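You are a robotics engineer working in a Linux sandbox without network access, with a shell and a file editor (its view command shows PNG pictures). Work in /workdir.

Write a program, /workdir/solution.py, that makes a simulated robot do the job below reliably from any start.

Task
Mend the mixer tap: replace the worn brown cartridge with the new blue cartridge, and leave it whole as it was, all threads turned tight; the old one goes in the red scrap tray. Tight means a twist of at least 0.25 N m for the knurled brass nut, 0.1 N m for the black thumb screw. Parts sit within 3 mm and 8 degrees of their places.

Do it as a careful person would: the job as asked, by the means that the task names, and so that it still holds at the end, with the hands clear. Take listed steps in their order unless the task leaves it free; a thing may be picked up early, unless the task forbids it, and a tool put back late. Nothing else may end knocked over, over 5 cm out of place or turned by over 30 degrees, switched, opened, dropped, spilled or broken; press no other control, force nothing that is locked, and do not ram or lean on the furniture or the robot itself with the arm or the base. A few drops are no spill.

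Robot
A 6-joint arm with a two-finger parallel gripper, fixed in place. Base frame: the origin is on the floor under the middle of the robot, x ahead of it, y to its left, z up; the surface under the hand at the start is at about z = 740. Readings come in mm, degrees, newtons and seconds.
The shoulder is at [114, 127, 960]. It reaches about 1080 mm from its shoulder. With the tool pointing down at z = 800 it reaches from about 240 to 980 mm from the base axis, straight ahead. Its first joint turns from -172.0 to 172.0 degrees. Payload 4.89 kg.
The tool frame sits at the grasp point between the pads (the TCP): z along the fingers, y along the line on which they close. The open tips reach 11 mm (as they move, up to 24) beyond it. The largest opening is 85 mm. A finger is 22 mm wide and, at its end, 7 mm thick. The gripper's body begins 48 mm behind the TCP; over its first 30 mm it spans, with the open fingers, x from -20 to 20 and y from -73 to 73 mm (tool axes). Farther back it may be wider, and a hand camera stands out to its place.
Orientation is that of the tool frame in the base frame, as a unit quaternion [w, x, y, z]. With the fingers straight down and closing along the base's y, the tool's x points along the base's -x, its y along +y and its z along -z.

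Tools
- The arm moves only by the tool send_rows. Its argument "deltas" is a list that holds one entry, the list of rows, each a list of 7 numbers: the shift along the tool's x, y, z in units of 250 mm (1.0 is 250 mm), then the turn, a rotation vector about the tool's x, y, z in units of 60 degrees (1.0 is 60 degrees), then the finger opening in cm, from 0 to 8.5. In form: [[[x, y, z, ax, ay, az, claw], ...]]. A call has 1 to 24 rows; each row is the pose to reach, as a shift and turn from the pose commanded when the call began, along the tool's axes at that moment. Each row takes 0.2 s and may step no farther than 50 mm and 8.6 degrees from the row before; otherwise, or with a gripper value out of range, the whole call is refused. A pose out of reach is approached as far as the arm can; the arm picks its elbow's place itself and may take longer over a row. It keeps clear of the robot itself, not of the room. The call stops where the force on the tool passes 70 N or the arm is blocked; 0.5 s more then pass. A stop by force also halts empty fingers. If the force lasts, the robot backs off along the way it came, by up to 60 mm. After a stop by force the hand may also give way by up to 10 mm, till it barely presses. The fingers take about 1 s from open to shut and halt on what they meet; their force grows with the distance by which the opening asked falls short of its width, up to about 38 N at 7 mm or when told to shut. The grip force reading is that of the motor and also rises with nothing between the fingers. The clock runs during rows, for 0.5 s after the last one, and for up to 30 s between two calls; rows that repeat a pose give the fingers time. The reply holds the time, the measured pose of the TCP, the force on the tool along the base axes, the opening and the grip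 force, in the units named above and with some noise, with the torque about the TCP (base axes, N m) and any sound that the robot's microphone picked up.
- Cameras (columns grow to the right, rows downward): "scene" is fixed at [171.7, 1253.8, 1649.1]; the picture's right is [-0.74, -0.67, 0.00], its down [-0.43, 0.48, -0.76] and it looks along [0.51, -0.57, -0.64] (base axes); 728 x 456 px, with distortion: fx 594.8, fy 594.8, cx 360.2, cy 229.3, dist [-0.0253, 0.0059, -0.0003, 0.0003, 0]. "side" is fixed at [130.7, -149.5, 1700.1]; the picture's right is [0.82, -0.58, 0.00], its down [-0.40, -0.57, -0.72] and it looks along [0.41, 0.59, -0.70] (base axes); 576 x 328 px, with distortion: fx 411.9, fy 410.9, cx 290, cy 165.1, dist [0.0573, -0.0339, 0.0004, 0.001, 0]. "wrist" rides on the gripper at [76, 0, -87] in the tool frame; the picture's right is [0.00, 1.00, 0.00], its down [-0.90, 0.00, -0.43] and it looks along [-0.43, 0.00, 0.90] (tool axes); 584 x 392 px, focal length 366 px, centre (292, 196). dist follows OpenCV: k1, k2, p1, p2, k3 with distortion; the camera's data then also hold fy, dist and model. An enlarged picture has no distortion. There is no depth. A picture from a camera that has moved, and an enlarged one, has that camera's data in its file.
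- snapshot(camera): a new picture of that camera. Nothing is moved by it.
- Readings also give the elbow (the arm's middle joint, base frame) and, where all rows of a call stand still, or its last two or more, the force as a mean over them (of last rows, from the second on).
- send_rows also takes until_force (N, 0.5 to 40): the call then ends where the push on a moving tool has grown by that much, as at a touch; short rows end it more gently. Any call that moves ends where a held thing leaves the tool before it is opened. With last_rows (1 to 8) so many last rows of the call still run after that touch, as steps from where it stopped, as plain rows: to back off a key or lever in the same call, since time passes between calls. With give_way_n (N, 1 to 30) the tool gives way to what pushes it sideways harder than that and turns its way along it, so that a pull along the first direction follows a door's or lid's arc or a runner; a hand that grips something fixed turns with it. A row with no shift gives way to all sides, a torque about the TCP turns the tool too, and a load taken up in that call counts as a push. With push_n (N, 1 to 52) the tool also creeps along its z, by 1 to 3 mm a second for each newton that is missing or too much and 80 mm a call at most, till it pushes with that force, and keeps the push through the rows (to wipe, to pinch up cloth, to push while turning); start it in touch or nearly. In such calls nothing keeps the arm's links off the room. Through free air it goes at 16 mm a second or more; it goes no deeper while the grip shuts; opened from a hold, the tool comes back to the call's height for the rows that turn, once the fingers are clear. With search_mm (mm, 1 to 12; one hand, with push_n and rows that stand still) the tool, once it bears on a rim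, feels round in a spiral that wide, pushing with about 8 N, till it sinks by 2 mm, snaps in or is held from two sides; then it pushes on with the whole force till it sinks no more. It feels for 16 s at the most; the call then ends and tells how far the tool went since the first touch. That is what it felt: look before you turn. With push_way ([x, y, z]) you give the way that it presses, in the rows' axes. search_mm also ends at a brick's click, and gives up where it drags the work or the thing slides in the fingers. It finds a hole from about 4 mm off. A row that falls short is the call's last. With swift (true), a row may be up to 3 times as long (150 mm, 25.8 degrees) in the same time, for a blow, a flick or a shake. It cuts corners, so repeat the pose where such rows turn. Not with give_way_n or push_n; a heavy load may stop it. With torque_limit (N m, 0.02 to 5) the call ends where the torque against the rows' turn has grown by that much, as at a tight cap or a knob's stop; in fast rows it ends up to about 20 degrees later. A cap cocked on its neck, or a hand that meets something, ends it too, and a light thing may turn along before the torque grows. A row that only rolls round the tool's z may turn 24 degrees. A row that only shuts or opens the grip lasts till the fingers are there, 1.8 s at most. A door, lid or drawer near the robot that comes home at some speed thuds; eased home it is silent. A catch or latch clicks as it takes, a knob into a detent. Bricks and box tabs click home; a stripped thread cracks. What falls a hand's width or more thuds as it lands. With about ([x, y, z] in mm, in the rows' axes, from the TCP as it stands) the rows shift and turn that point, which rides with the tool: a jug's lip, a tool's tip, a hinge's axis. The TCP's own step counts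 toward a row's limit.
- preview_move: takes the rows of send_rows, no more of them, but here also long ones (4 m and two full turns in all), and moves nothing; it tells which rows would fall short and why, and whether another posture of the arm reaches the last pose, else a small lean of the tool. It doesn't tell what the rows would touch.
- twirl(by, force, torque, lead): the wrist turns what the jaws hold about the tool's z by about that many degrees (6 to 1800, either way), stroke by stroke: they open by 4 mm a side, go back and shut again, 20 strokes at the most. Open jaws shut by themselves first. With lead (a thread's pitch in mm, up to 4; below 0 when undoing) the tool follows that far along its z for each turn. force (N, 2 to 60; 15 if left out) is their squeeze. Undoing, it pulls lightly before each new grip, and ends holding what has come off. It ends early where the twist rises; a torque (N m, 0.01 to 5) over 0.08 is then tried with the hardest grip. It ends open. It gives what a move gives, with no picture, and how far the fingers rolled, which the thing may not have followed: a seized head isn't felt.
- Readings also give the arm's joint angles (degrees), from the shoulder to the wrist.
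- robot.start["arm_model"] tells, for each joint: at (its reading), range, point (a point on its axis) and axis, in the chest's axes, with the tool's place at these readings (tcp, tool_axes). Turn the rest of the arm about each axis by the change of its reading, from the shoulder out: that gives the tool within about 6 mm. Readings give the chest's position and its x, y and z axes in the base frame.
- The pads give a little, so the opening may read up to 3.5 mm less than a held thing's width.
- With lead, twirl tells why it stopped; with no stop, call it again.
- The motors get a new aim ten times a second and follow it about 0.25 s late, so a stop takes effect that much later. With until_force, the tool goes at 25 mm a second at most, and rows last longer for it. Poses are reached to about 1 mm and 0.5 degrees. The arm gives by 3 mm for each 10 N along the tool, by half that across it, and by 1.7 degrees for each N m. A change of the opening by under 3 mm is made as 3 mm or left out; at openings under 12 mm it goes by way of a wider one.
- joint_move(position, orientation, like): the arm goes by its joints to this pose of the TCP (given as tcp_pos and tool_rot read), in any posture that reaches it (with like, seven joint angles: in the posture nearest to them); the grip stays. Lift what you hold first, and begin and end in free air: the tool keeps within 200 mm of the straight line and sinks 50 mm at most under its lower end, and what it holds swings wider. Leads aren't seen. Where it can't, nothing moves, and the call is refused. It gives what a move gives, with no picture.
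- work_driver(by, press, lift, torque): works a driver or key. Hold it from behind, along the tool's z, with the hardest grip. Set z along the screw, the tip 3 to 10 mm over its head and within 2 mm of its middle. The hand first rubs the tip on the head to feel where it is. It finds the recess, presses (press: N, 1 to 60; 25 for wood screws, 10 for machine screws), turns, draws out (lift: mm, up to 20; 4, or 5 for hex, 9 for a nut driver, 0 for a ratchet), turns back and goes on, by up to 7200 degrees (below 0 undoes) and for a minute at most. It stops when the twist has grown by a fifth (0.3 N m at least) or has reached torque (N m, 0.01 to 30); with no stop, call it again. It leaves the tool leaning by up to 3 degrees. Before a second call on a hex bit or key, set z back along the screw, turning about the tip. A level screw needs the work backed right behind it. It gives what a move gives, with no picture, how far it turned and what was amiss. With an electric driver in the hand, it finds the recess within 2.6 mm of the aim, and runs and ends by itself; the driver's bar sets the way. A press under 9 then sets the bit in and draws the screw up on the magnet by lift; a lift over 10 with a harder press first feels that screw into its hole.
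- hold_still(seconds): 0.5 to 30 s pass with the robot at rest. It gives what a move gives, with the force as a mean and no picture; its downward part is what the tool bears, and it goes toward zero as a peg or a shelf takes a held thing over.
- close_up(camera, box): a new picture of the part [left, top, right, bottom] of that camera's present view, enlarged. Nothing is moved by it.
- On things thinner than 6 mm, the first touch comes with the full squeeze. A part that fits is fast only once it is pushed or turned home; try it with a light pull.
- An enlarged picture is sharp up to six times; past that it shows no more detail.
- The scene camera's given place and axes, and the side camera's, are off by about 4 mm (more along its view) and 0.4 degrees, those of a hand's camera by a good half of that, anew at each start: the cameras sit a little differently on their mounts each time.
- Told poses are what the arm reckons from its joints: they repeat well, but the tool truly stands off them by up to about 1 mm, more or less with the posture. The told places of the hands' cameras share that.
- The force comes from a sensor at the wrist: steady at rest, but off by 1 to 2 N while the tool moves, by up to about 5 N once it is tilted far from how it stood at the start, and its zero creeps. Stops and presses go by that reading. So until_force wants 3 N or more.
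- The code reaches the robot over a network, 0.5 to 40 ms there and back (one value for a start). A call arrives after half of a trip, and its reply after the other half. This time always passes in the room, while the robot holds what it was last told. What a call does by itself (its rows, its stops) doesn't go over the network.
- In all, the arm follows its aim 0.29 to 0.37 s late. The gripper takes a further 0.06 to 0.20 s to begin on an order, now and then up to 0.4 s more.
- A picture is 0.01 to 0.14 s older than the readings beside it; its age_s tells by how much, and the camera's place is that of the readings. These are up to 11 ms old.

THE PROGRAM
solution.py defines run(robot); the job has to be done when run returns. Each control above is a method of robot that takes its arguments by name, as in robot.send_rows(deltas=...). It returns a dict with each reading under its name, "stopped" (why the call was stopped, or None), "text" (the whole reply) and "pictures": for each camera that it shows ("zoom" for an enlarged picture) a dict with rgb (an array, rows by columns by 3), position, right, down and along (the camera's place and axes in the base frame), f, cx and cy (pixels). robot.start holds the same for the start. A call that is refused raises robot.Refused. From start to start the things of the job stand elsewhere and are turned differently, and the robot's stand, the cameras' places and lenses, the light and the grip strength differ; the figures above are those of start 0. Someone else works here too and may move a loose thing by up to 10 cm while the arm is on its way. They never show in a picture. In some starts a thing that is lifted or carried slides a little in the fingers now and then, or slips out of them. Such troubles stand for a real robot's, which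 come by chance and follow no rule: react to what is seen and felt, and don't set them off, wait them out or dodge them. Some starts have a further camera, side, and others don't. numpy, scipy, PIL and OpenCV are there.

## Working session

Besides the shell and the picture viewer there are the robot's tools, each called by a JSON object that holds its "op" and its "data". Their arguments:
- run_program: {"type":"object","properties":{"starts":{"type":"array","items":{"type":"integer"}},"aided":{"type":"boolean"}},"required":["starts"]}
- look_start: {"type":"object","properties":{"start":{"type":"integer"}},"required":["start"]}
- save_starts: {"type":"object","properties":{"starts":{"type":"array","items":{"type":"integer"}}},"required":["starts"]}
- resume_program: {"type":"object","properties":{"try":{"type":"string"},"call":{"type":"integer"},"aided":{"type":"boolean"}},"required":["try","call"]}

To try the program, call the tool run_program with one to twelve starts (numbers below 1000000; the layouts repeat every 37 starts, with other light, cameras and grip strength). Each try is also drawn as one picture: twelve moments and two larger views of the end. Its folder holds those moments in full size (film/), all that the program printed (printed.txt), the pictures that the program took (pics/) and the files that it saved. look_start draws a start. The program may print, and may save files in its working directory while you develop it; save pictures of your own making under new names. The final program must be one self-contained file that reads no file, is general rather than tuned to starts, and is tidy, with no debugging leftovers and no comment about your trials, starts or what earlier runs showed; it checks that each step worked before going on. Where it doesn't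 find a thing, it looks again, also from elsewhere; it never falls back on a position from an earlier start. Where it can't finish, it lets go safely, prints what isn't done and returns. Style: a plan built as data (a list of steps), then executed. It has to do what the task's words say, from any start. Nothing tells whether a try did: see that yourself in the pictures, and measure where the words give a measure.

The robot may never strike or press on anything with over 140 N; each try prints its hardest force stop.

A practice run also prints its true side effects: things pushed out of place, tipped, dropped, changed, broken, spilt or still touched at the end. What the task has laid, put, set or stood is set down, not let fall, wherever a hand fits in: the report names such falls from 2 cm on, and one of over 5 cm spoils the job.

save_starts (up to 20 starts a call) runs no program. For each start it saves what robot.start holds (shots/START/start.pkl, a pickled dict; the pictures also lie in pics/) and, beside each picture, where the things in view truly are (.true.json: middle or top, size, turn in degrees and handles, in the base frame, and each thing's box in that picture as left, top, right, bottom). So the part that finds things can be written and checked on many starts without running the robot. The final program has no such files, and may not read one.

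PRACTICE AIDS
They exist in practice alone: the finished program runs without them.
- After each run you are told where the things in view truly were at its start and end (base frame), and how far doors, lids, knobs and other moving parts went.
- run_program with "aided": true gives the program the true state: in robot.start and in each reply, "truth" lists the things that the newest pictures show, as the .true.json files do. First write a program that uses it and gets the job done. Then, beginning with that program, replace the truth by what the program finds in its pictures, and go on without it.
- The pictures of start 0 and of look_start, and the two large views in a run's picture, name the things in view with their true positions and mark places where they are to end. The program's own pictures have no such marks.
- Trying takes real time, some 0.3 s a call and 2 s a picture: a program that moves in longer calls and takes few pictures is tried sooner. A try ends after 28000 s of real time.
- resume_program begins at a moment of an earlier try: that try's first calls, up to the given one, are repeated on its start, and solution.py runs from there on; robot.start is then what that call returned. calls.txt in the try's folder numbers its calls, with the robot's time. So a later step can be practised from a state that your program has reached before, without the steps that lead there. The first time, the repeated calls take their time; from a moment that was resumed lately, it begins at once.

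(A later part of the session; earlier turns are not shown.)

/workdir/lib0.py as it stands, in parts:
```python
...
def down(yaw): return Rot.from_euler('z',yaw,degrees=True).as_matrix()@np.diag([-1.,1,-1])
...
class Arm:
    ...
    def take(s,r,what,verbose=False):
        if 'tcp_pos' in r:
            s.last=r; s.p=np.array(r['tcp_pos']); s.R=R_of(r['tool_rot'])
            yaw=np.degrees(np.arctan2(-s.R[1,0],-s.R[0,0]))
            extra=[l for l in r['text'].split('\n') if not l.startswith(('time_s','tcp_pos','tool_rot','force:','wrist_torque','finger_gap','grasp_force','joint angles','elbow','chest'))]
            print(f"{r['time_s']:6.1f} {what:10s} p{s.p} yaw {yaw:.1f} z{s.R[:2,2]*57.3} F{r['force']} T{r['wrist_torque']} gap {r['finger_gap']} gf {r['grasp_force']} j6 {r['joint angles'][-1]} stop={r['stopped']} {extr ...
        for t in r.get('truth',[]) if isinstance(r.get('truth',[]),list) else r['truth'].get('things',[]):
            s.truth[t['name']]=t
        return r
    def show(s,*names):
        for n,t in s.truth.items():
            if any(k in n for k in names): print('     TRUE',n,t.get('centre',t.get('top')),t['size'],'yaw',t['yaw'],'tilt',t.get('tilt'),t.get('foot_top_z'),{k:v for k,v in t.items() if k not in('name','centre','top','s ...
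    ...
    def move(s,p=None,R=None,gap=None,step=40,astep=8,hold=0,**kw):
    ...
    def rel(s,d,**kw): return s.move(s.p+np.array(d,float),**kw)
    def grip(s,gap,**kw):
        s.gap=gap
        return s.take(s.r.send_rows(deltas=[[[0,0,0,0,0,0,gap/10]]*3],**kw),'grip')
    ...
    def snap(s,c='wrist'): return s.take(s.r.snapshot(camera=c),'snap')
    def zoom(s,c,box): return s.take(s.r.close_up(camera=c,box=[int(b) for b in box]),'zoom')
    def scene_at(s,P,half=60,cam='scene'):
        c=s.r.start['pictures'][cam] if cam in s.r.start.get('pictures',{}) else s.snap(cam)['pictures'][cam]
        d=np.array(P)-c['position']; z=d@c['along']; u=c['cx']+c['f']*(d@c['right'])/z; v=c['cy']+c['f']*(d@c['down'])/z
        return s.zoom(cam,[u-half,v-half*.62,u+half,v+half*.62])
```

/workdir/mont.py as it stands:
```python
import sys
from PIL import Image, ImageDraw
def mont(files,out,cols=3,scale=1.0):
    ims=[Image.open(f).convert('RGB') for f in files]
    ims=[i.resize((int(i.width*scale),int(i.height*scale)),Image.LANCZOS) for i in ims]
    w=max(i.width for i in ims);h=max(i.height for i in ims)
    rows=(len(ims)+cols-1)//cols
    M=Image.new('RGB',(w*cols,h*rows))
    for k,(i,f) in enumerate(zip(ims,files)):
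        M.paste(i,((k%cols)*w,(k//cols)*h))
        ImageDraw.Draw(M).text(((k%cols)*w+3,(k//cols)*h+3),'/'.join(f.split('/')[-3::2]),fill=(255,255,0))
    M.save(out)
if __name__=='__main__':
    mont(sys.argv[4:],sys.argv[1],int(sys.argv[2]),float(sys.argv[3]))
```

```bash
cd /workdir; head -20 runs/005_start0/printed.txt; cat runs/005_start0/calls.txt; ls runs/005_start0/pics; python3 mont.py v/a.png 3 0.8 runs/005_start0/pics/*zoom.png
```

```text
   0.0 start      p[ 574.3  -73.5 1093.4] yaw -0.0 z[0. 0.] F[0.0, 0.0, 0.0] T[0.0, 0.0, 0.0] gap 85.2 gf 0.1 j6 -23.0 stop=None [] ['scene', 'wrist', 'side']
[{'name': 'mixer tap', 'centre': [616.0, 542.0, 794.0], 'size': [130.0, 167.0, 90.0], 'yaw': -61.0, 'tilt': 0, 'foot_top_z': [749.0, 839.0]}, {'name': 'blue cartridge', 'centre': [647.0, 378.0, 778.0], 'size': [25.0, 28.0, 58.0], 'yaw': -24.0, 'tilt': 0, 'foot_top_z': [749.0, 807.0]}, {'name': 'tap lever', 'centre': [610.0, 539.0, 879.0], 'size': [32.0, 105.0, 29.0], 'yaw': -61.0, 'tilt': 0, 'foot_top_z': [864.0, 893.0]}, {'name': 'chrome cover', 'centre': [642.0, 557.0, 845.0], 'size': [48.0, 48.0, 36.0], 'yaw': -61.0, 'tilt': 0, 'foot_top_z': [827.0, 863.0]}, {'name': 'black thumb screw', 'centre': [642.0, 557.0, 884.0], 'size': [18.0, 18.0, 22.0], 'yaw': -61.0, 'tilt': 0, 'foot_top_z': [873.0, 895.0]}, {'name': 'scrap', 'top': [641.0, 226.0, 753.0], 'size': [94.0, 94.0], 'yaw': 17.0}]
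   2.1 jmove      p[641.6 557.7 960.1] yaw 29.1 z[ 0.17 -0.19] F[0.6, -0.4, -0.5] T[0.04, 0.06, -0.02] gap 85.2 gf 0.1 j6 5.2 stop=None [] []
   3.6 move       p[642.7 556.  930.3] yaw 29.0 z[-0.17  0.19] F[-0.3, -0.1, -0.5] T[0.01, -0.04, -0.02] gap 31.6 gf 0.0 j6 5.0 stop=None ["joints allow a turn about the tool's z of: [170.0, -180.0]"] []
1.829033374786377
   4.4 move       p[641.8 557.2 909.4] yaw 29.0 z[-0.28  0.16] F[-0.2, -0.5, -0.8] T[0.07, 0.01, 0.0] gap 31.6 gf 0.1 j6 5.1 stop=None ["joints allow a turn about the tool's z of: [170.0, -180.0]"] []
   6.3 grip       p[641.8 557.2 909.3] yaw 29.1 z[ 0.06 -0.22] F[1.4, -1.7, -0.3] T[0.07, 0.04, 0.0] gap 18.0 gf 37.5 j6 5.2 stop=None ['mean force: [0.87, -1.17, -0.39]', "joints allow a turn about the tool's z of: [170.0, -180.0]"] []
     TRUE mixer tap [616.0, 542.0, 794.0] [130.0, 167.0, 90.0] yaw -61.0 tilt 0 [749.0, 839.0] {}
     TRUE tap lever [610.0, 539.0, 879.0] [32.0, 105.0, 29.0] yaw -61.0 tilt 0 [864.0, 893.0] {}
     TRUE black thumb screw [642.0, 557.0, 884.0] [18.0, 18.0, 22.0] yaw -61.0 tilt 0 [873.0, 895.0] {}
  42.8 twirl      p[642.3 557.7 910.6] yaw 29.0 z[ 0.25 -0.05] F[-0.3, -0.2, 0.4] T[0.03, -0.02, 0.01] gap 26.4 gf 0.1 j6 5.2 stop=None ['mean force: [-0.38, -0.42, 0.36]', 'fingers rolled: -360.0', 'strokes: 4'] []
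61.80909848213196
     TRUE mixer tap [616.0, 542.0, 794.0] [130.0, 167.0, 90.0] yaw -61.0 tilt 0 [749.0, 839.0] {}
     TRUE tap lever [610.0, 539.0, 877.0] [32.0, 105.0, 29.0] yaw -61.0 tilt 3 [860.0, 894.0] {}
     TRUE black thumb screw [642.0, 557.0, 885.0] [18.0, 18.0, 22.0] yaw -61.0 tilt 0 [874.0, 896.0] {}
  79.8 twirl      p[642.4 557.5 912.2] yaw 29.3 z[ 0.59 -0.44] F[-0.1, -0.2, -0.3] T[0.01, -0.01, 0.01] gap 26.4 gf 0.0 j6 5.1 stop=None ['mean force: [-0.1, -0.38, -0.27]', 'fingers rolled: -360.0', 'strokes: 4'] []
41.617767572402954
     TRUE mixer tap [616.0, 542.0, 794.0] [130.0, 167.0, 90.0] yaw -61.0 tilt 0 [749.0, 839.0] {}
     TRUE tap lever [610.0, 539.0, 877.0] [32.0, 105.0, 29.0] yaw -61.0 tilt 3 [859.0, 894.0] {}
     TRUE black thumb screw [642.0, 557.0, 885.0] [18.0, 18.0, 22.0] yaw -61.0 tilt 0 [874.0, 896.0] {}
1 2.1 s joint_move
2 3.6 s send_rows
3 4.4 s send_rows
4 4.4 s close_up
5 6.3 s send_rows
6 6.3 s snapshot
7 42.8 s twirl
8 42.9 s close_up
9 42.9 s snapshot
10 79.8 s twirl
11 79.9 s close_up
12 79.9 s snapshot
13 117.3 s twirl
14 117.3 s close_up
15 117.3 s snapshot
16 139.9 s twirl
17 139.9 s close_up
18 139.9 s snapshot
000_scene.json
000_scene.png
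000_side.json
000_side.png
000_wrist.json
000_wrist.png
004_zoom.json
004_zoom.png
007_wrist.json
007_wrist.png
010_zoom.json
010_zoom.png
011_wrist.json
011_wrist.png
014_zoom.json
014_zoom.png
015_wrist.json
015_wrist.png
018_zoom.json
018_zoom.png
019_wrist.json
019_wrist.png
022_zoom.json
022_zoom.png
023_wrist.json
023_wrist.png
```

View /workdir/v/a.png

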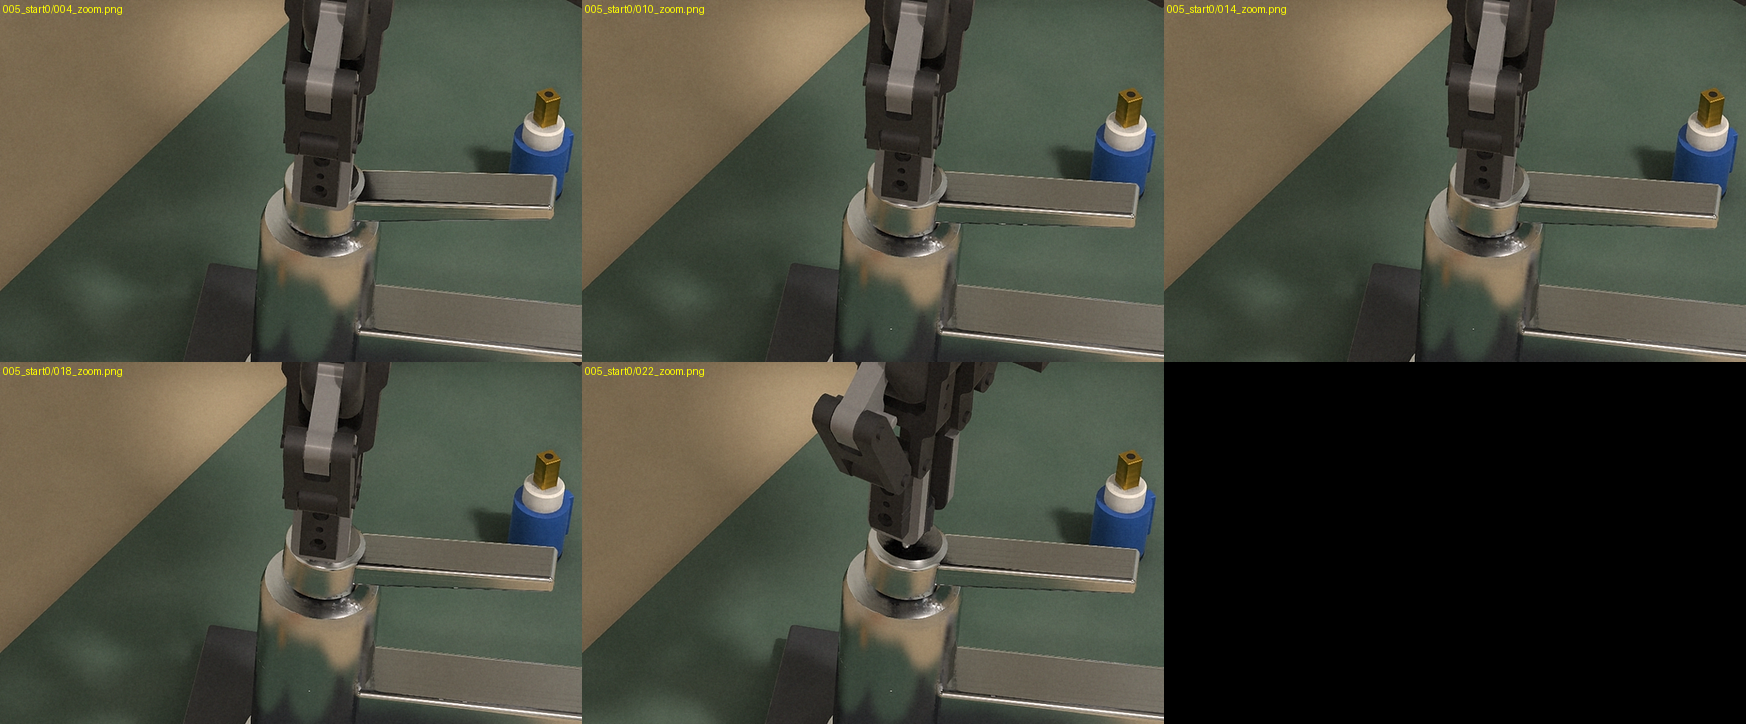

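```bash
cd /workdir && cat > dev.py <<'E'
import pickle, json, glob, numpy as np, cv2
from PIL import Image
np.set_printoptions(precision=2,suppress=True,linewidth=200)
def start(s): return pickle.load(open(f'shots/{s}/start.pkl','rb'))
def truth(s):
    th={}
    for f in glob.glob(f'shots/{s}/pics/*.true.json'):
        for t in json.load(open(f))['things']: th[t['name']]=t
    return th
def pic(path):
    c=json.load(open(path.replace('.png','.json')))
    c={k:(np.array(v) if isinstance(v,list) else v) for k,v in c.items()}
    c['rgb']=np.array(Image.open(path).convert('RGB')); return c
def proj(c,P):
    d=np.asarray(P,float)-c['position']; z=d@c['along']; x=(d@c['right'])/z; y=(d@c['down'])/z
    if 'dist' in c:
        k1,k2,p1,p2,k3=c['dist']; r2=x*x+y*y; g=1+k1*r2+k2*r2**2+k3*r2**3
        x,y=x*g+2*p1*x*y+p2*(r2+2*x*x),y*g+p1*(r2+2*y*y)+2*p2*x*y
    return np.stack([c['cx']+c['f']*x,c['cy']+c.get('fy',c['f'])*y],-1)
def ortho(c,x0,x1,y0,y1,z,res):
    X,Y=np.meshgrid(np.arange(x0,x1,res),np.arange(y0,y1,res),indexing='ij')
    uv=proj(c,np.stack([X,Y,np.full_like(X,z)],-1)).astype(np.float32)
    return cv2.remap(c['rgb'],uv[...,0],uv[...,1],cv2.INTER_LINEAR)
E
cat > t1.py <<'E'
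from dev import *
for s in range(37):
    d=start(s); c=d['pictures']['scene']; th=truth(s)
    o=ortho(c,400.,1100.,-150.,950.,749,1.).astype(float)+1
    g=(o[...,1]/o[...,0]>1.22)&(o[...,1]>o[...,2]*0.85)&(o.sum(-1)<330)
    g=cv2.morphologyEx(g.astype(np.uint8),cv2.MORPH_OPEN,np.ones((5,5)))
    n,l,st,_=cv2.connectedComponentsWithStats(g); 
    T=np.array(th['chrome cover']['centre'][:2])
    k=1+np.argmax(st[1:,4]); pts=np.argwhere(l==k).astype(np.float32)+[400,-150]
    (cx,cy),(w,h),a=cv2.minAreaRect(pts.astype(np.float32))
    if w>h: w,h,a=h,w,a-90
    C=np.array([cx,cy]); ex=np.array([np.cos(np.radians(a)),np.sin(np.radians(a))]); ey=np.array([-ex[1],ex[0]])
    o=ortho(c,400.,1100.,-150.,950.,763,1.).astype(float)+1
    wd=((o[...,0]/o[...,2]>1.7)&(o[...,1]/o[...,2]>1.25)).astype(np.uint8)
    n,l,st,ce=cv2.connectedComponentsWithStats(wd); out=[]
    for k in range(1,n):
        p=ce[k][::-1]+[400,-150]; q=np.array([(p-C)@ex,(p-C)@ey])
        if st[k,4]>150 and abs(q[0])<w/2-10 and abs(q[1])<h/2-10 and q[1]>150: out.append((q.round(),round(np.hypot(p[0]-60,p[1]))))
    loc=lambda p:np.array([(np.array(p[:2])-C)@ex,(np.array(p[:2])-C)@ey]).round()
    B=th['blue cartridge']['centre']
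    print(s,C.round(),round(w),round(h),round(a),'tap',loc(T),round(np.hypot(T[0]-60,T[1])),'cart',loc(B),round(np.hypot(B[0]-60,B[1])),'tray',loc(th['scrap']['top']),*[f'{q} r{r}' for q,r in out])
E
python3 t1.py
```

```text
0 [770. 279.] 7 10 0 tap [-128.  278.] 806 cart [-122.   99.] 698 tray [-128.  -53.]
1 [852. 235.] 82 102 -9 tap [-114.  192.] 835 cart [-101.    3.] 738 tray [-106.  -83.]
2 [711. 428.] 263 612 1 tap [ 48. -34.] 804 cart [ -22. -154.] 688 tray [ -43. -248.] [-110.  252.] r866 [ 76. 253.] r994
3 [786. 384.] 265 615 -2 tap [46. -4.] 860 cart [ -14. -156.] 744 tray [ -44. -241.] [-111.  254.] r893 [ 76. 255.] r1030
4 [756. 446.] 262 607 -1 tap [16. 54.] 872 cart [ -33. -105.] 744 tray [ -46. -232.] [-111.  252.] r917 [ 74. 254.] r1045
5 [708. 407.] 260 611 3 tap [-11.  73.] 794 cart [-15. -97.] 709 tray [ -49. -216.] [-108.  254.] r841 [ 77. 257.] r976
6 [653. 448.] 266 616 5 tap [50.  0.] 786 cart [  -5. -102.] 689 tray [ -49. -248.] [ 69. 242.] r946
7 [761. 324.] 260 604 0 tap [38. 67.] 835 cart [ 80. -92.] 815 tray [ -44. -257.] [-109.  249.] r822 [ 74. 252.] r964
8 [733. 408.] 262 613 6 tap [ 37. -45.] 803 cart [ -52. -138.] 688 tray [ -21. -229.] [-108.  255.] r845 [ 77. 257.] r987
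9 [783. 373.] 262 610 2 tap [-4. 85.] 849 cart [  15. -137.] 779 tray [ -42. -245.] [-110.  252.] r868 [ 75. 253.] r1009
10 [726. 493.] 263 618 5 tap [18. 87.] 891 cart [  30. -120.] 799 tray [ -35. -214.] [-112.  258.] r912 [ 74. 260.] r1044
11 [783. 261.] 93 118 81 tap [249.  96.] 849 cart [115.  33.] 804 tray [-57. 108.]
12 [717. 311.] 253 404 5 tap [ 15. 187.] 824 cart [37. -9.] 759 tray [ -58. -155.]
13 [889. 435.] 38 57 -65 tap [-33. -74.] 865 cart [134. -50.] 890 tray [ 191. -192.]
14 [728. 297.] 262 611 3 tap [ 1. 80.] 764 cart [ 74. -95.] 775 tray [ -68. -231.] [-110.  252.] r770 [ 75. 254.] r917
15 [810. 243.] 266 619 8 tap [  7. -19.] 793 cart [ -31. -133.] 746 tray [ -59. -232.] [-109.  256.] r775 [ 77. 256.] r940
16 [770. 422.] 260 382 0 tap [-23. -77.] 769 cart [   7. -223.] 744 tray [ -47. -361.]
17 [698. 325.] 263 616 4 tap [31. 52.] 765 cart [  38. -150.] 709 tray [ -56. -235.] [-110.  255.] r767 [ 76. 256.] r910
18 [707. 398.] 260 609 1 tap [11. 38.] 789 cart [ -12. -114.] 698 tray [  -4. -223.] [-109.  254.] r839 [ 76. 257.] r972
19 [770. 273.] 266 628 7 tap [20. 18.] 785 cart [ -47. -135.] 692 tray [ -48. -224.] [-111.  260.] r770 [ 76. 260.] r929
20 [841. 339.] 262 613 0 tap [-8. 81.] 881 cart [-46. -69.] 783 tray [ -63. -221.] [-108.  255.] r899 [ 77. 258.] r1046
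21 [837. 365.] 267 623 3 tap [-23. 109.] 885 cart [ 15. -50.] 855 tray [ -74. -213.] [ 78. 259.] r1051
22 [773. 343.] 263 608 7 tap [21. 41.] 825 cart [ -23. -119.] 739 tray [ -64. -231.] [-109.  252.] r816 [ 76. 254.] r968
23 [679. 433.] 263 610 5 tap [-18.  76.] 781 cart [ 44. -94.] 754 tray [ -72. -231.] [-108.  251.] r831 [ 77. 253.] r965
24 [727. 335.] 262 603 -1 tap [-26.  59.] 753 cart [ -31. -106.] 674 tray [ -48. -264.] [-110.  248.] r811 [ 75. 251.] r948
25 [754. 498.] 261 576 0 tap [-22.  -3.] 835 cart [  10. -148.] 785 tray [ -45. -256.] [-110.  237.] r941 [ 75. 241.] r1067
26 [784. 381.] 263 616 0 tap [ 2. 49.] 844 cart [ 40. -76.] 824 tray [ -52. -216.] [-109.  255.] r886 [ 77. 255.] r1023
27 [774. 458.] 266 624 -2 tap [-24.  66.] 869 cart [  4. -64.] 817 tray [ -45. -257.] [-111.  250.] r939 [ 78. 249.] r1066
28 [717. 328.] 263 612 3 tap [ -5. -37.] 716 cart [37. 86.] 805 tray [ -42. -248.] [-109.  253.] r784 [ 76. 255.] r927
29 [842. 363.] 264 616 2 tap [-11.   4.] 853 cart [ -58. -176.] 753 tray [ -51. -254.] [ 76. 246.] r1048
30 [781. 337.] 259 600 2 tap [-35.  47.] 784 cart [74. 30.] 876 tray [ -41. -252.] [-108.  250.] r838 [ 75. 254.] r984
31 [914. 236.] 153 426 0 tap [-64. 173.] 890 cart [-52. -57.] 822 tray [ -96. -138.]
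32 [870. 345.] 263 615 1 tap [-14.  49.] 888 cart [ 94. -15.] 964 tray [ -46. -244.] [-110.  254.] r917 [ 76. 255.] r1068
33 [786. 440.] 253 512 1 tap [ 34. -72.] 845 cart [ -31. -184.] 743 tray [ -29. -283.] [-107.  205.] r890 [ 73. 210.] r1028
34 [750. 332.] 262 610 0 tap [-11.  86.] 797 cart [  -6. -157.] 705 tray [ -48. -246.] [-109.  245.] r819 [ 76. 244.] r958
35 [731. 417.] 264 612 13 tap [54. 24.] 849 cart [  -3. -106.] 759 tray [ -41. -246.] [ 76. 252.] r967
36 [744. 411.] 260 610 -1 tap [-29.  87.] 824 cart [ 52. -40.] 823 tray [-76. -90.] [-110.  250.] r878 [ 74. 246.] r1005
```

```bash
cd /workdir && cat > e.py <<'E'
def run(robot):
    a=Arm(robot); a.gap=0
    T=np.array([642,557.])
    a.move([*T,935])
    a.snap(); a.zoom('wrist',[192,200,392,390]); a.show('screw','lever')
    a.scene_at([*T,880],40)
    a.move([*T,908],until_force=4,step=5)
    a.snap(); a.show('screw','lever')
    a.grip(45)
    a.move([*T,930],down(29-180+0))
    a.move([*T,930],down(29))
    a.snap(); a.zoom('wrist',[192,130,392,290]); a.show('screw','lever')
    a.move([*T,890])
    a.grip(0)
    a.snap(); a.zoom('wrist',[192,200,392,390]); a.show('screw','lever')
    for k in range(3):
        a.rel([0,0,8],step=2); a.snap(); a.show('screw','lever')
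    a.rel([0,0,25]); a.scene_at([*T,880],40)
    a.snap(); a.show('screw','lever','cover','cart','nut')
    a.move([560,380,940],down(90))
    a.move([560,380,800])
    a.move([560,380,765],until_force=4,step=5)
    a.snap(); a.show('screw','lever')
    a.scene_at([540,380,760],40)
    a.grip(50)
    a.snap(); a.show('screw','lever')
    a.rel([0,0,40]); a.snap(); a.zoom('wrist',[192,130,392,290]);a.scene_at([540,380,760],40)
    a.move([560,380,920])
    a.move([*T,920],down(29),gap=70)
    a.snap(); a.zoom('wrist',[192,130,392,290]); a.show('screw','lever','cover','cart','nut')
    a.move([*T,860])
    a.grip(0)
    for k in range(3):
        a.rel([0,0,8],step=2); a.snap(); a.show('cover','nut','cart')
    a.rel([0,0,45]); a.scene_at([*T,860],40); a.snap(); a.show('cover','nut','cart')
E
cat lib0.py e.py > solution.py
```

```text
(no output)
```

{"op": "resume_program", "data": {"try": "005_start0", "call": 18, "aided": true}}

```text
start 0: the program ran to its end; ended at 177 s after 55 calls; force stops 0; side effects: mx dome is still touched; picture: runs/006_start0/film.png
truly, at the start (base frame, mm): mixer tap middle [616.0, 542.0, 794.0], turned -61.0 degrees; blue cartridge middle [647.0, 378.0, 778.0], turned -24.0 degrees; tap lever middle [610.0, 539.0, 879.0], turned -61.0 degrees; chrome cover middle [642.0, 557.0, 845.0], turned -61.0 degrees; black thumb screw middle [642.0, 557.0, 884.0], turned -61.0 degrees; scrap top [641.0, 226.0, 753.0], turned 17.0 degrees
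truly, at the end (base frame, mm): mixer tap middle [616.0, 542.0, 794.0], turned -61.0 degrees; blue cartridge middle [647.0, 378.0, 778.0], turned -24.0 degrees; tap lever middle [560.0, 418.0, 757.0], turned 180.0 degrees; knurled brass nut middle [642.0, 557.0, 842.0], turned -61.0 degrees; chrome cover middle [642.0, 558.0, 914.0], turned -61.0 degrees; black thumb screw middle [560.0, 385.0, 772.0], turned 161.0 degrees; worn brown cartridge middle [641.0, 556.0, 850.0], turned -61.0 degrees; scrap top [641.0, 226.0, 753.0], turned 17.0 degrees; green work board middle [662.0, 458.0, 754.0], turned -85.0 degrees; red scrap tray middle [641.0, 226.0, 760.0], turned 17.0 degrees; orange t-shirt middle [686.0, 973.0, 770.0], its own corners (two of the hem, then the upper outer ends) [[654.0, 962.0, 748.0], [680.0, 955.0, 741.0], [744.0, 887.0, 741.0], [659.0, 1073.0, 742.0]], the middle of its top edge [730.0, 990.0, 742.0], 22% lying open
of: [170.0, -180.0]"] []
 172.5 move       p[643.1 558.  867.7] yaw 28.7 z[ 0.14 -0.08] F[0.2, -0.1, -0.4] T[-0.01, 0.06, -0.02] gap 47.9 gf 37.1 j6 5.5 stop=None ["joints allow a turn about the tool's z of: [170.0, -180.0]", 'heard: pop'] []
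     TRUE blue cartridge [647.0, 378.0, 778.0] [25.0, 28.0, 58.0] yaw -24.0 tilt 0 [749.0, 807.0] {}
     TRUE chrome cover [642.0, 557.0, 853.0] [48.0, 48.0, 36.0] yaw -61.0 tilt 0 [835.0, 871.0] {}
     TRUE worn brown cartridge [641.0, 556.0, 850.0] [25.0, 28.0, 58.0] yaw -61.0 tilt 0 [821.0, 879.0] {}
     TRUE knurled brass nut [642.0, 557.0, 842.0] [41.0, 41.0, 28.0] yaw -61.0 tilt 0 [829.0, 856.0] {}
 174.2 move       p[642.7 557.7 876.3] yaw 28.7 z[ 0.14 -0.08] F[-0.5, 0.0, -0.7] T[-0.02, -0.02, 0.01] gap 47.9 gf 36.9 j6 5.5 stop=None ["joints allow a turn about the tool's z of: [170.0, -180.0]"] []
     TRUE blue cartridge [647.0, 378.0, 778.0] [25.0, 28.0, 58.0] yaw -24.0 tilt 0 [749.0, 807.0] {}
     TRUE chrome cover [642.0, 557.0, 861.0] [48.0, 48.0, 36.0] yaw -61.0 tilt 0 [843.0, 880.0] {}
     TRUE worn brown cartridge [641.0, 556.0, 850.0] [25.0, 28.0, 58.0] yaw -61.0 tilt 0 [821.0, 879.0] {}
     TRUE knurled brass nut [642.0, 557.0, 842.0] [41.0, 41.0, 28.0] yaw -61.0 tilt 0 [829.0, 856.0] {}
 175.8 move       p[642.9 557.7 883.7] yaw 28.7 z[ 0.14 -0.08] F[-0.4, -0.2, -0.2] T[0.01, -0.04, -0.01] gap 47.9 gf 37.1 j6 5.5 stop=None ["joints allow a turn about the tool's z of: [170.0, -180.0]"] []
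     TRUE blue cartridge [647.0, 378.0, 778.0] [25.0, 28.0, 58.0] yaw -24.0 tilt 0 [749.0, 807.0] {}
     TRUE chrome cover [642.0, 557.0, 869.0] [48.0, 48.0, 36.0] yaw -61.0 tilt 0 [851.0, 887.0] {}
     TRUE worn brown cartridge [641.0, 556.0, 850.0] [25.0, 28.0, 58.0] yaw -61.0 tilt 0 [821.0, 879.0] {}
     TRUE knurled brass nut [642.0, 557.0, 842.0] [41.0, 41.0, 28.0] yaw -61.0 tilt 0 [829.0, 856.0] {}
 176.9 move       p[642.6 558.1 929.4] yaw 28.7 z[ 0.14 -0.08] F[-0.3, -0.2, -0.4] T[0.01, -0.02, 0.02] gap 47.9 gf 36.5 j6 5.5 stop=None ["joints allow a turn about the tool's z of: [170.0, -180.0]"] []
     TRUE blue cartridge [647.0, 378.0, 778.0] [25.0, 28.0, 58.0] yaw -24.0 tilt 0 [749.0, 807.0] {}
     TRUE chrome cover [642.0, 558.0, 914.0] [48.0, 48.0, 36.0] yaw -61.0 tilt 0 [896.0, 933.0] {}
     TRUE worn brown cartridge [641.0, 556.0, 850.0] [25.0, 28.0, 58.0] yaw -61.0 tilt 0 [821.0, 879.0] {}
     TRUE knurled brass nut [642.0, 557.0, 842.0] [41.0, 41.0, 28.0] yaw -61.0 tilt 0 [829.0, 856.0] {}
```

```bash
cd /workdir && sed -i "s/'elbow','chest'))/'elbow','chest','joints allow'))/" lib0.py; sed 's/"joints allow[^"]*"//' runs/006_start0/printed.txt | grep -v "blue cart" | head -62 | cut -c1-190; P=runs/006_start0/pics; ls $P/*zoom.png;  python3 mont.py v/a.png 3 0.9 $(ls $P/*zoom.png | tail -9)
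```

```text
 139.9 start      p[642.3 557.4 919. ] yaw -170.5 z[ 0.29 -0.78] F[0.2, -0.3, 0.1] T[0.02, 0.04, -0.02] gap 18.0 gf 37.7 j6 -155.1 stop=None ['taken'] ['wrist']
 140.8 move       p[641.7 557.  934.5] yaw -170.5 z[ 0.29 -0.78] F[0.1, -0.4, 0.3] T[0.03, 0.05, -0.01] gap 18.0 gf 37.8 j6 -155.1 stop=None [] []
     TRUE tap lever [610.0, 539.0, 876.0] [32.0, 105.0, 29.0] yaw -61.0 tilt 4 [858.0, 894.0] {}
     TRUE black thumb screw [641.0, 556.0, 908.0] [18.0, 18.0, 22.0] yaw -80.0 tilt 1 [897.0, 919.0] {}
 142.8 move       p[642.4 557.7 913.4] yaw -170.5 z[ 0.4  -0.66] F[-0.4, 0.0, 0.1] T[0.04, -0.08, 0.03] gap 18.0 gf 38.0 j6 -155.1 stop=stopped in row 6: the force on the tool changed by as 
     TRUE tap lever [610.0, 540.0, 877.0] [32.0, 105.0, 29.0] yaw -61.0 tilt 4 [859.0, 894.0] {}
     TRUE black thumb screw [642.0, 557.0, 887.0] [18.0, 18.0, 22.0] yaw -80.0 tilt 0 [876.0, 898.0] {}
 144.5 grip       p[642.4 557.7 913.4] yaw -170.5 z[ 0.4  -0.66] F[0.0, -0.1, -0.1] T[-0.01, 0.01, 0.02] gap 45.6 gf 0.1 j6 -155.1 stop=None ['mean force: [-0.21, -0.05, 0.08]', ] []
 145.7 move       p[641.3 556.5 930.3] yaw -150.9 z[ 0.06 -0.22] F[-0.3, -0.3, 0.0] T[0.02, -0.03, 0.0] gap 45.6 gf 0.1 j6 -174.8 stop=None [] []
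 146.5 move       p[641.3 556.6 930.2] yaw -150.6 z[ 0.17 -0.19] F[-0.2, -0.1, -0.1] T[0.01, -0.02, -0.01] gap 45.6 gf 0.0 j6 -175.3 stop=None ['out of reach, approached as far as the arm ca
     TRUE tap lever [610.0, 540.0, 877.0] [32.0, 105.0, 29.0] yaw -61.0 tilt 4 [859.0, 894.0] {}
     TRUE black thumb screw [642.0, 557.0, 887.0] [18.0, 18.0, 22.0] yaw -80.0 tilt 0 [876.0, 898.0] {}
 147.6 move       p[641.8 557.7 890.2] yaw -150.6 z[ 0.17 -0.19] F[-0.3, -0.8, 0.2] T[0.07, -0.01, 0.02] gap 45.6 gf 0.0 j6 -175.2 stop=None [] []
 149.4 grip       p[642.  557.4 890.1] yaw -150.6 z[ 0.14 -0.08] F[-0.6, -0.7, 0.1] T[0.04, -0.05, 0.04] gap 32.0 gf 38.0 j6 -175.3 stop=None ['mean force: [-0.45, -0.68, 0.15]', ] []
     TRUE tap lever [610.0, 539.0, 877.0] [32.0, 105.0, 29.0] yaw -61.0 tilt 4 [859.0, 894.0] {}
     TRUE black thumb screw [642.0, 557.0, 887.0] [18.0, 18.0, 22.0] yaw -80.0 tilt 0 [876.0, 898.0] {}
 150.9 move       p[642.  557.5 898.3] yaw -150.6 z[ 0.14 -0.08] F[-0.5, -0.2, -0.5] T[-0.01, -0.02, -0.01] gap 32.0 gf 38.1 j6 -175.3 stop=None [] []
     TRUE tap lever [610.0, 540.0, 885.0] [32.0, 105.0, 29.0] yaw -61.0 tilt 4 [867.0, 903.0] {}
     TRUE black thumb screw [642.0, 557.0, 892.0] [18.0, 18.0, 22.0] yaw -80.0 tilt 4 [881.0, 904.0] {}
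 152.3 move       p[641.7 557.3 906.1] yaw -150.6 z[ 0.14 -0.08] F[-0.9, 0.0, -0.9] T[-0.01, -0.14, 0.0] gap 32.0 gf 38.1 j6 -175.2 stop=None [] []
     TRUE tap lever [610.0, 540.0, 893.0] [32.0, 105.0, 29.0] yaw -61.0 tilt 4 [875.0, 910.0] {}
     TRUE black thumb screw [642.0, 557.0, 900.0] [18.0, 18.0, 22.0] yaw -80.0 tilt 4 [888.0, 912.0] {}
 153.8 move       p[642.  557.5 914.2] yaw -150.6 z[ 0.14 -0.08] F[-0.3, -0.1, -0.4] T[0.0, -0.06, -0.01] gap 32.0 gf 37.5 j6 -175.2 stop=None [] []
     TRUE tap lever [610.0, 540.0, 901.0] [32.0, 105.0, 29.0] yaw -61.0 tilt 4 [883.0, 918.0] {}
     TRUE black thumb screw [642.0, 557.0, 908.0] [18.0, 18.0, 22.0] yaw -80.0 tilt 4 [897.0, 920.0] {}
 154.6 move       p[641.7 557.5 938.6] yaw -150.6 z[ 0.17 -0.19] F[0.2, -0.6, -0.9] T[0.08, 0.01, 0.0] gap 32.0 gf 37.6 j6 -175.2 stop=None [] []
     TRUE tap lever [610.0, 540.0, 925.0] [32.0, 105.0, 29.0] yaw -61.0 tilt 4 [908.0, 943.0] {}
     TRUE chrome cover [642.0, 557.0, 845.0] [48.0, 48.0, 36.0] yaw -61.0 tilt 0 [827.0, 863.0] {}
     TRUE black thumb screw [642.0, 557.0, 933.0] [18.0, 18.0, 22.0] yaw -80.0 tilt 4 [921.0, 944.0] {}
     TRUE worn brown cartridge [641.0, 556.0, 850.0] [25.0, 28.0, 58.0] yaw -61.0 tilt 0 [821.0, 879.0] {}
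     TRUE knurled brass nut [642.0, 557.0, 842.0] [41.0, 41.0, 28.0] yaw -61.0 tilt 0 [829.0, 856.0] {}
 158.3 move       p[560.6 380.5 940.6] yaw 90.2 z[-0.32 -0.16] F[-0.3, 0.0, -0.4] T[-0.03, 0.01, 0.02] gap 32.0 gf 38.0 j6 -65.3 stop=None [] []
 159.8 move       p[560.7 380.  800.2] yaw 90.3 z[-0.24 -0.08] F[-0.7, 0.2, -0.5] T[-0.09, -0.1, 0.02] gap 32.0 gf 38.1 j6 -65.4 stop=None [] []
 161.8 move       p[560.5 379.8 774.7] yaw 90.3 z[-0.32 -0.16] F[-0.3, -0.1, -1.2] T[-0.01, -0.03, 0.01] gap 32.0 gf 37.5 j6 -65.4 stop=stopped in row 8: the force on the tool changed by as 
     TRUE tap lever [560.0, 415.0, 763.0] [32.0, 105.0, 29.0] yaw 180.0 tilt 0 [749.0, 778.0] {}
     TRUE black thumb screw [560.0, 379.0, 769.0] [18.0, 18.0, 22.0] yaw 161.0 tilt 0 [758.0, 780.0] {}
 163.6 grip       p[560.4 379.8 775. ] yaw 90.3 z[-0.32 -0.16] F[-0.5, -0.1, -0.7] T[0.0, -0.05, 0.01] gap 49.6 gf 0.2 j6 -65.4 stop=None ['mean force: [-0.42, -0.15, -0.67]', ] []
     TRUE tap lever [560.0, 418.0, 757.0] [32.0, 105.0, 29.0] yaw 180.0 tilt 16 [728.0, 786.0] {}
     TRUE black thumb screw [560.0, 385.0, 772.0] [18.0, 18.0, 22.0] yaw 161.0 tilt 16 [758.0, 786.0] {}
 164.4 move       p[560.4 379.7 814.6] yaw 90.3 z[-0.32 -0.16] F[-0.6, -0.8, 0.2] T[0.08, -0.08, -0.02] gap 49.6 gf 0.0 j6 -65.4 stop=None [] []
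 165.8 move       p[558.9 379.9 920.1] yaw 90.3 z[-0.32 -0.16] F[-0.1, -0.3, -0.5] T[0.05, 0.02, -0.01] gap 49.6 gf 0.2 j6 -65.4 stop=None [] []
 168.0 move       p[642.4 556.2 921.2] yaw 28.5 z[ 0.03 -0.11] F[-0.2, -0.6, 0.4] T[0.07, -0.01, 0.0] gap 70.7 gf 0.1 j6 5.6 stop=None [] []
     TRUE tap lever [560.0, 418.0, 757.0] [32.0, 105.0, 29.0] yaw 180.0 tilt 16 [728.0, 786.0] {}
     TRUE chrome cover [642.0, 557.0, 845.0] [48.0, 48.0, 36.0] yaw -61.0 tilt 0 [827.0, 863.0] {}
     TRUE black thumb screw [560.0, 385.0, 772.0] [18.0, 18.0, 22.0] yaw 161.0 tilt 16 [758.0, 786.0] {}
     TRUE worn brown cartridge [641.0, 556.0, 850.0] [25.0, 28.0, 58.0] yaw -61.0 tilt 0 [821.0, 879.0] {}
     TRUE knurled brass nut [642.0, 557.0, 842.0] [41.0, 41.0, 28.0] yaw -61.0 tilt 0 [829.0, 856.0] {}
 169.1 move       p[642.5 557.7 859.8] yaw 28.7 z[0. 0.] F[0.2, 0.0, -0.2] T[-0.02, 0.02, 0.01] gap 70.7 gf 0.0 j6 5.5 stop=None [] []
 170.9 grip       p[642.5 557.6 860. ] yaw 28.7 z[ 0.14 -0.08] F[0.3, 0.0, -0.1] T[-0.03, 0.02, 0.01] gap 47.9 gf 37.9 j6 5.5 stop=None ['mean force: [0.17, -0.08, -0.02]', ] []
 172.5 move       p[643.1 558.  867.7] yaw 28.7 z[ 0.14 -0.08] F[0.2, -0.1, -0.4] T[-0.01, 0.06, -0.02] gap 47.9 gf 37.1 j6 5.5 stop=None [, 'heard: pop'] []
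     TRUE chrome cover [642.0, 557.0, 853.0] [48.0, 48.0, 36.0] yaw -61.0 tilt 0 [835.0, 871.0] {}
     TRUE worn brown cartridge [641.0, 556.0, 850.0] [25.0, 28.0, 58.0] yaw -61.0 tilt 0 [821.0, 879.0] {}
     TRUE knurled brass nut [642.0, 557.0, 842.0] [41.0, 41.0, 28.0] yaw -61.0 tilt 0 [829.0, 856.0] {}
 174.2 move       p[642.7 557.7 876.3] yaw 28.7 z[ 0.14 -0.08] F[-0.5, 0.0, -0.7] T[-0.02, -0.02, 0.01] gap 47.9 gf 36.9 j6 5.5 stop=None [] []
     TRUE chrome cover [642.0, 557.0, 861.0] [48.0, 48.0, 36.0] yaw -61.0 tilt 0 [843.0, 880.0] {}
     TRUE worn brown cartridge [641.0, 556.0, 850.0] [25.0, 28.0, 58.0] yaw -61.0 tilt 0 [821.0, 879.0] {}
     TRUE knurled brass nut [642.0, 557.0, 842.0] [41.0, 41.0, 28.0] yaw -61.0 tilt 0 [829.0, 856.0] {}
 175.8 move       p[642.9 557.7 883.7] yaw 28.7 z[ 0.14 -0.08] F[-0.4, -0.2, -0.2] T[0.01, -0.04, -0.01] gap 47.9 gf 37.1 j6 5.5 stop=None [] []
     TRUE chrome cover [642.0, 557.0, 869.0] [48.0, 48.0, 36.0] yaw -61.0 tilt 0 [851.0, 887.0] {}
     TRUE worn brown cartridge [641.0, 556.0, 850.0] [25.0, 28.0, 58.0] yaw -61.0 tilt 0 [821.0, 879.0] {}
     TRUE knurled brass nut [642.0, 557.0, 842.0] [41.0, 41.0, 28.0] yaw -61.0 tilt 0 [829.0, 856.0] {}
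 176.9 move       p[642.6 558.1 929.4] yaw 28.7 z[ 0.14 -0.08] F[-0.3, -0.2, -0.4] T[0.01, -0.02, 0.02] gap 47.9 gf 36.5 j6 5.5 stop=None [] []
runs/006_start0/pics/027_zoom.png
runs/006_start0/pics/029_zoom.png
runs/006_start0/pics/036_zoom.png
runs/006_start0/pics/041_zoom.png
runs/006_start0/pics/050_zoom.png
runs/006_start0/pics/057_zoom.png
runs/006_start0/pics/062_zoom.png
runs/006_start0/pics/064_zoom.png
runs/006_start0/pics/068_zoom.png
runs/006_start0/pics/080_zoom.png
```

View /workdir/v/a.png

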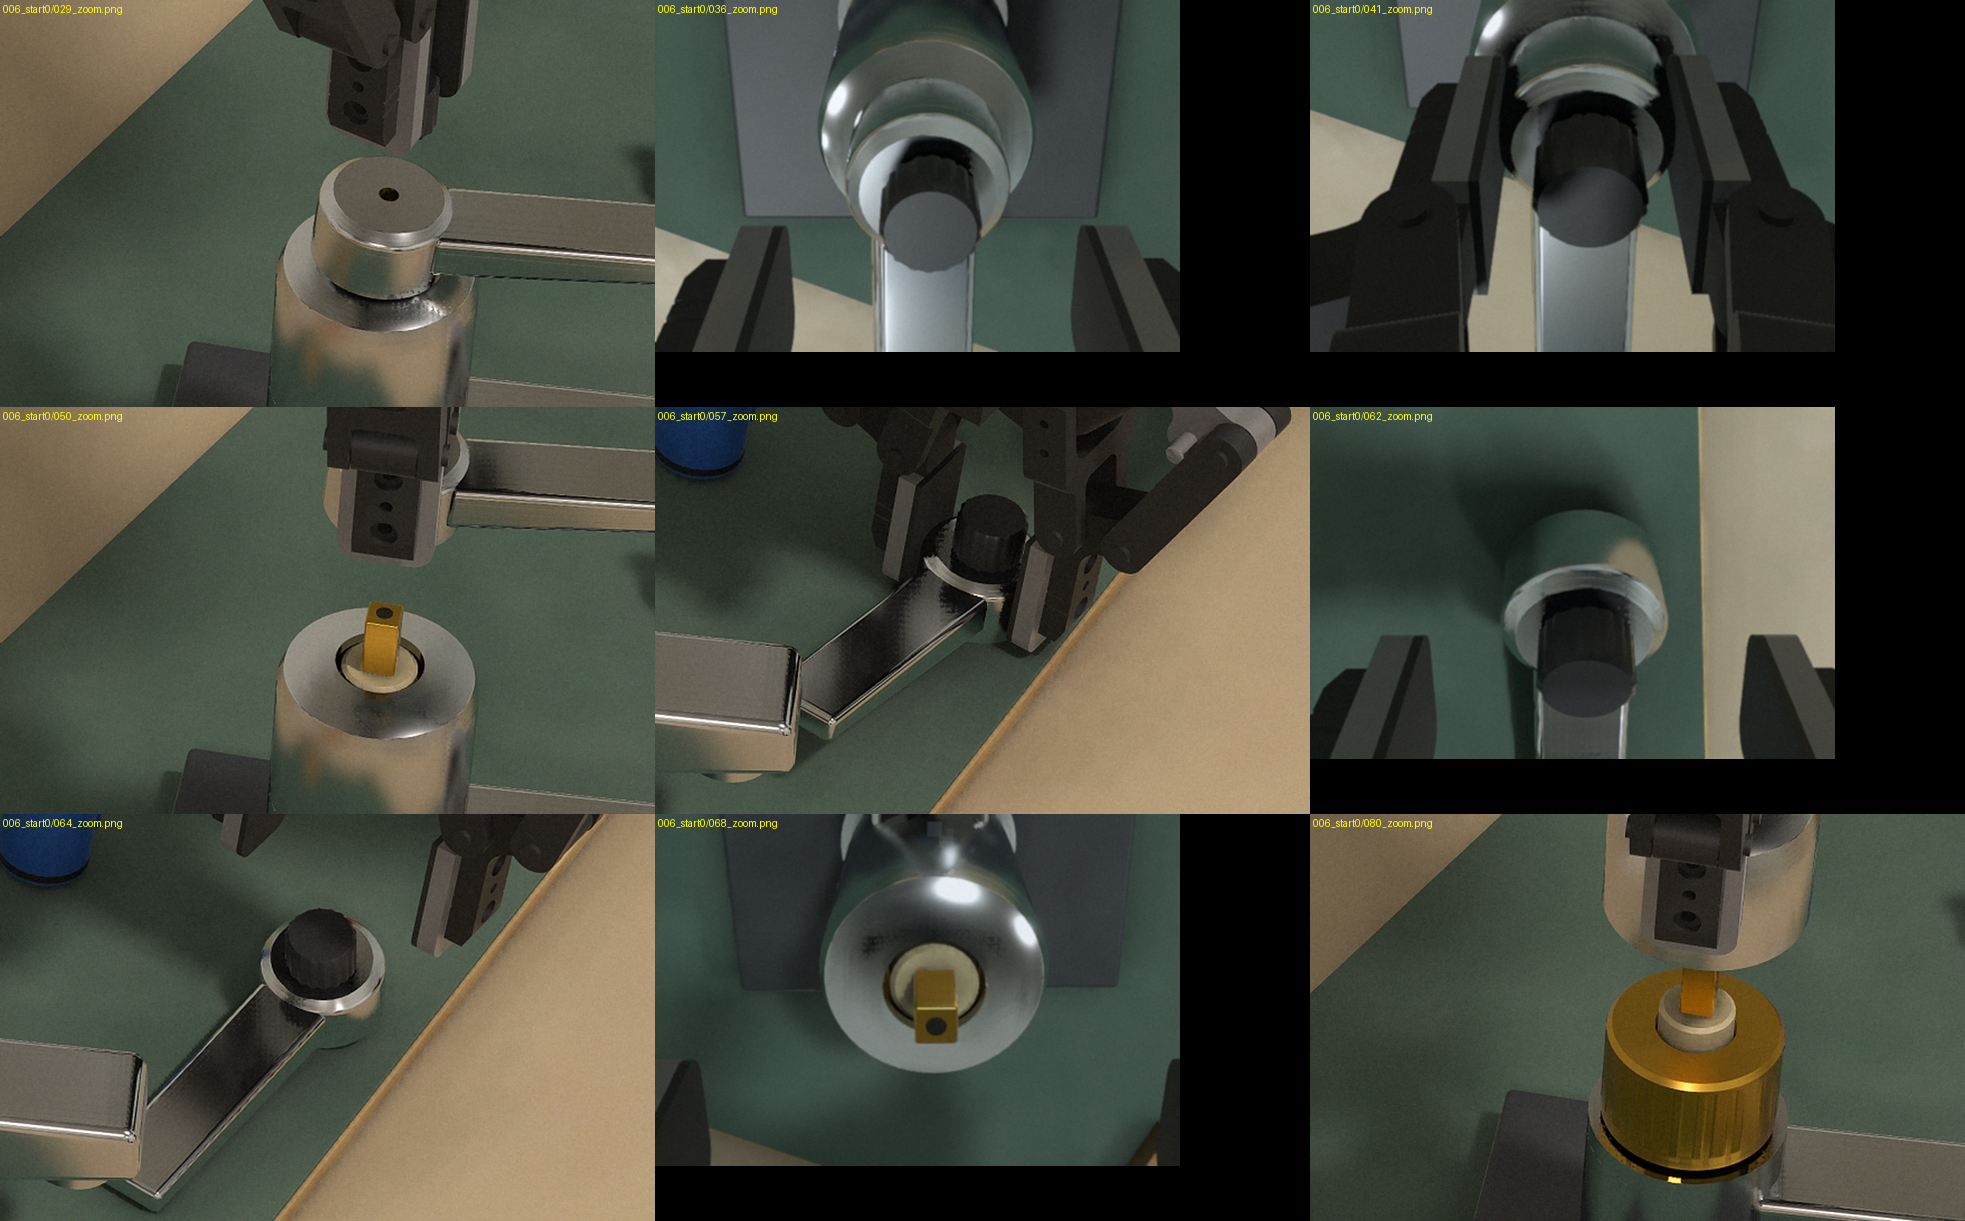

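```bash
cd /workdir && cat >> lib0.py <<'E'
    def j6(s): return s.last['joint angles'][-1]
    def roll(s,deg,dz=0,step=24,hold=0,**kw):
        n=int(np.ceil(abs(deg)/step))
        rows=[[0,0,dz*min(1,k/n)/250,0,0,deg*min(1,k/n)/60,s.gap/10] for k in range(1,n+1+hold)]
        return s.take(s.r.send_rows(deltas=[[[float(x) for x in r] for r in rows]],**kw),'roll')
E
cat > e.py <<'E'
def run(robot):
    a=Arm(robot); a.gap=0
    T=np.array([642,557.])
    a.move([730,330,930],down(0)); a.move([730,330,795]); a.move([730,330,775],until_force=4,step=3)
    a.grip(70); a.rel([0,0,70]); a.snap(); a.zoom('wrist',[192,110,392,270]); a.show('cover')
    a.move([730,330,920]); a.move([*T,920],down(29),gap=55)
    a.snap(); a.zoom('wrist',[192,110,392,270])
    a.move([*T,860]); a.roll(168-a.j6())
    for i in range(6):
        a.grip(0)
        try: a.roll(-335,dz=-1.5,hold=2)
        except robot.Refused as e:
            print(e); a.roll(-335,hold=2)
        a.snap(); a.show('nut','brown')
        z=a.p[2]
        a.rel([0,0,2.5],hold=2)
        if a.last['force'][2]>-3.5: break
        a.move([*T,z]); a.grip(52); a.roll(168-a.j6())
    a.rel([0,0,10],step=3);a.snap(); a.show('nut','brown')
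E
cat lib0.py e.py > solution.py
```

```text
(no output)
```

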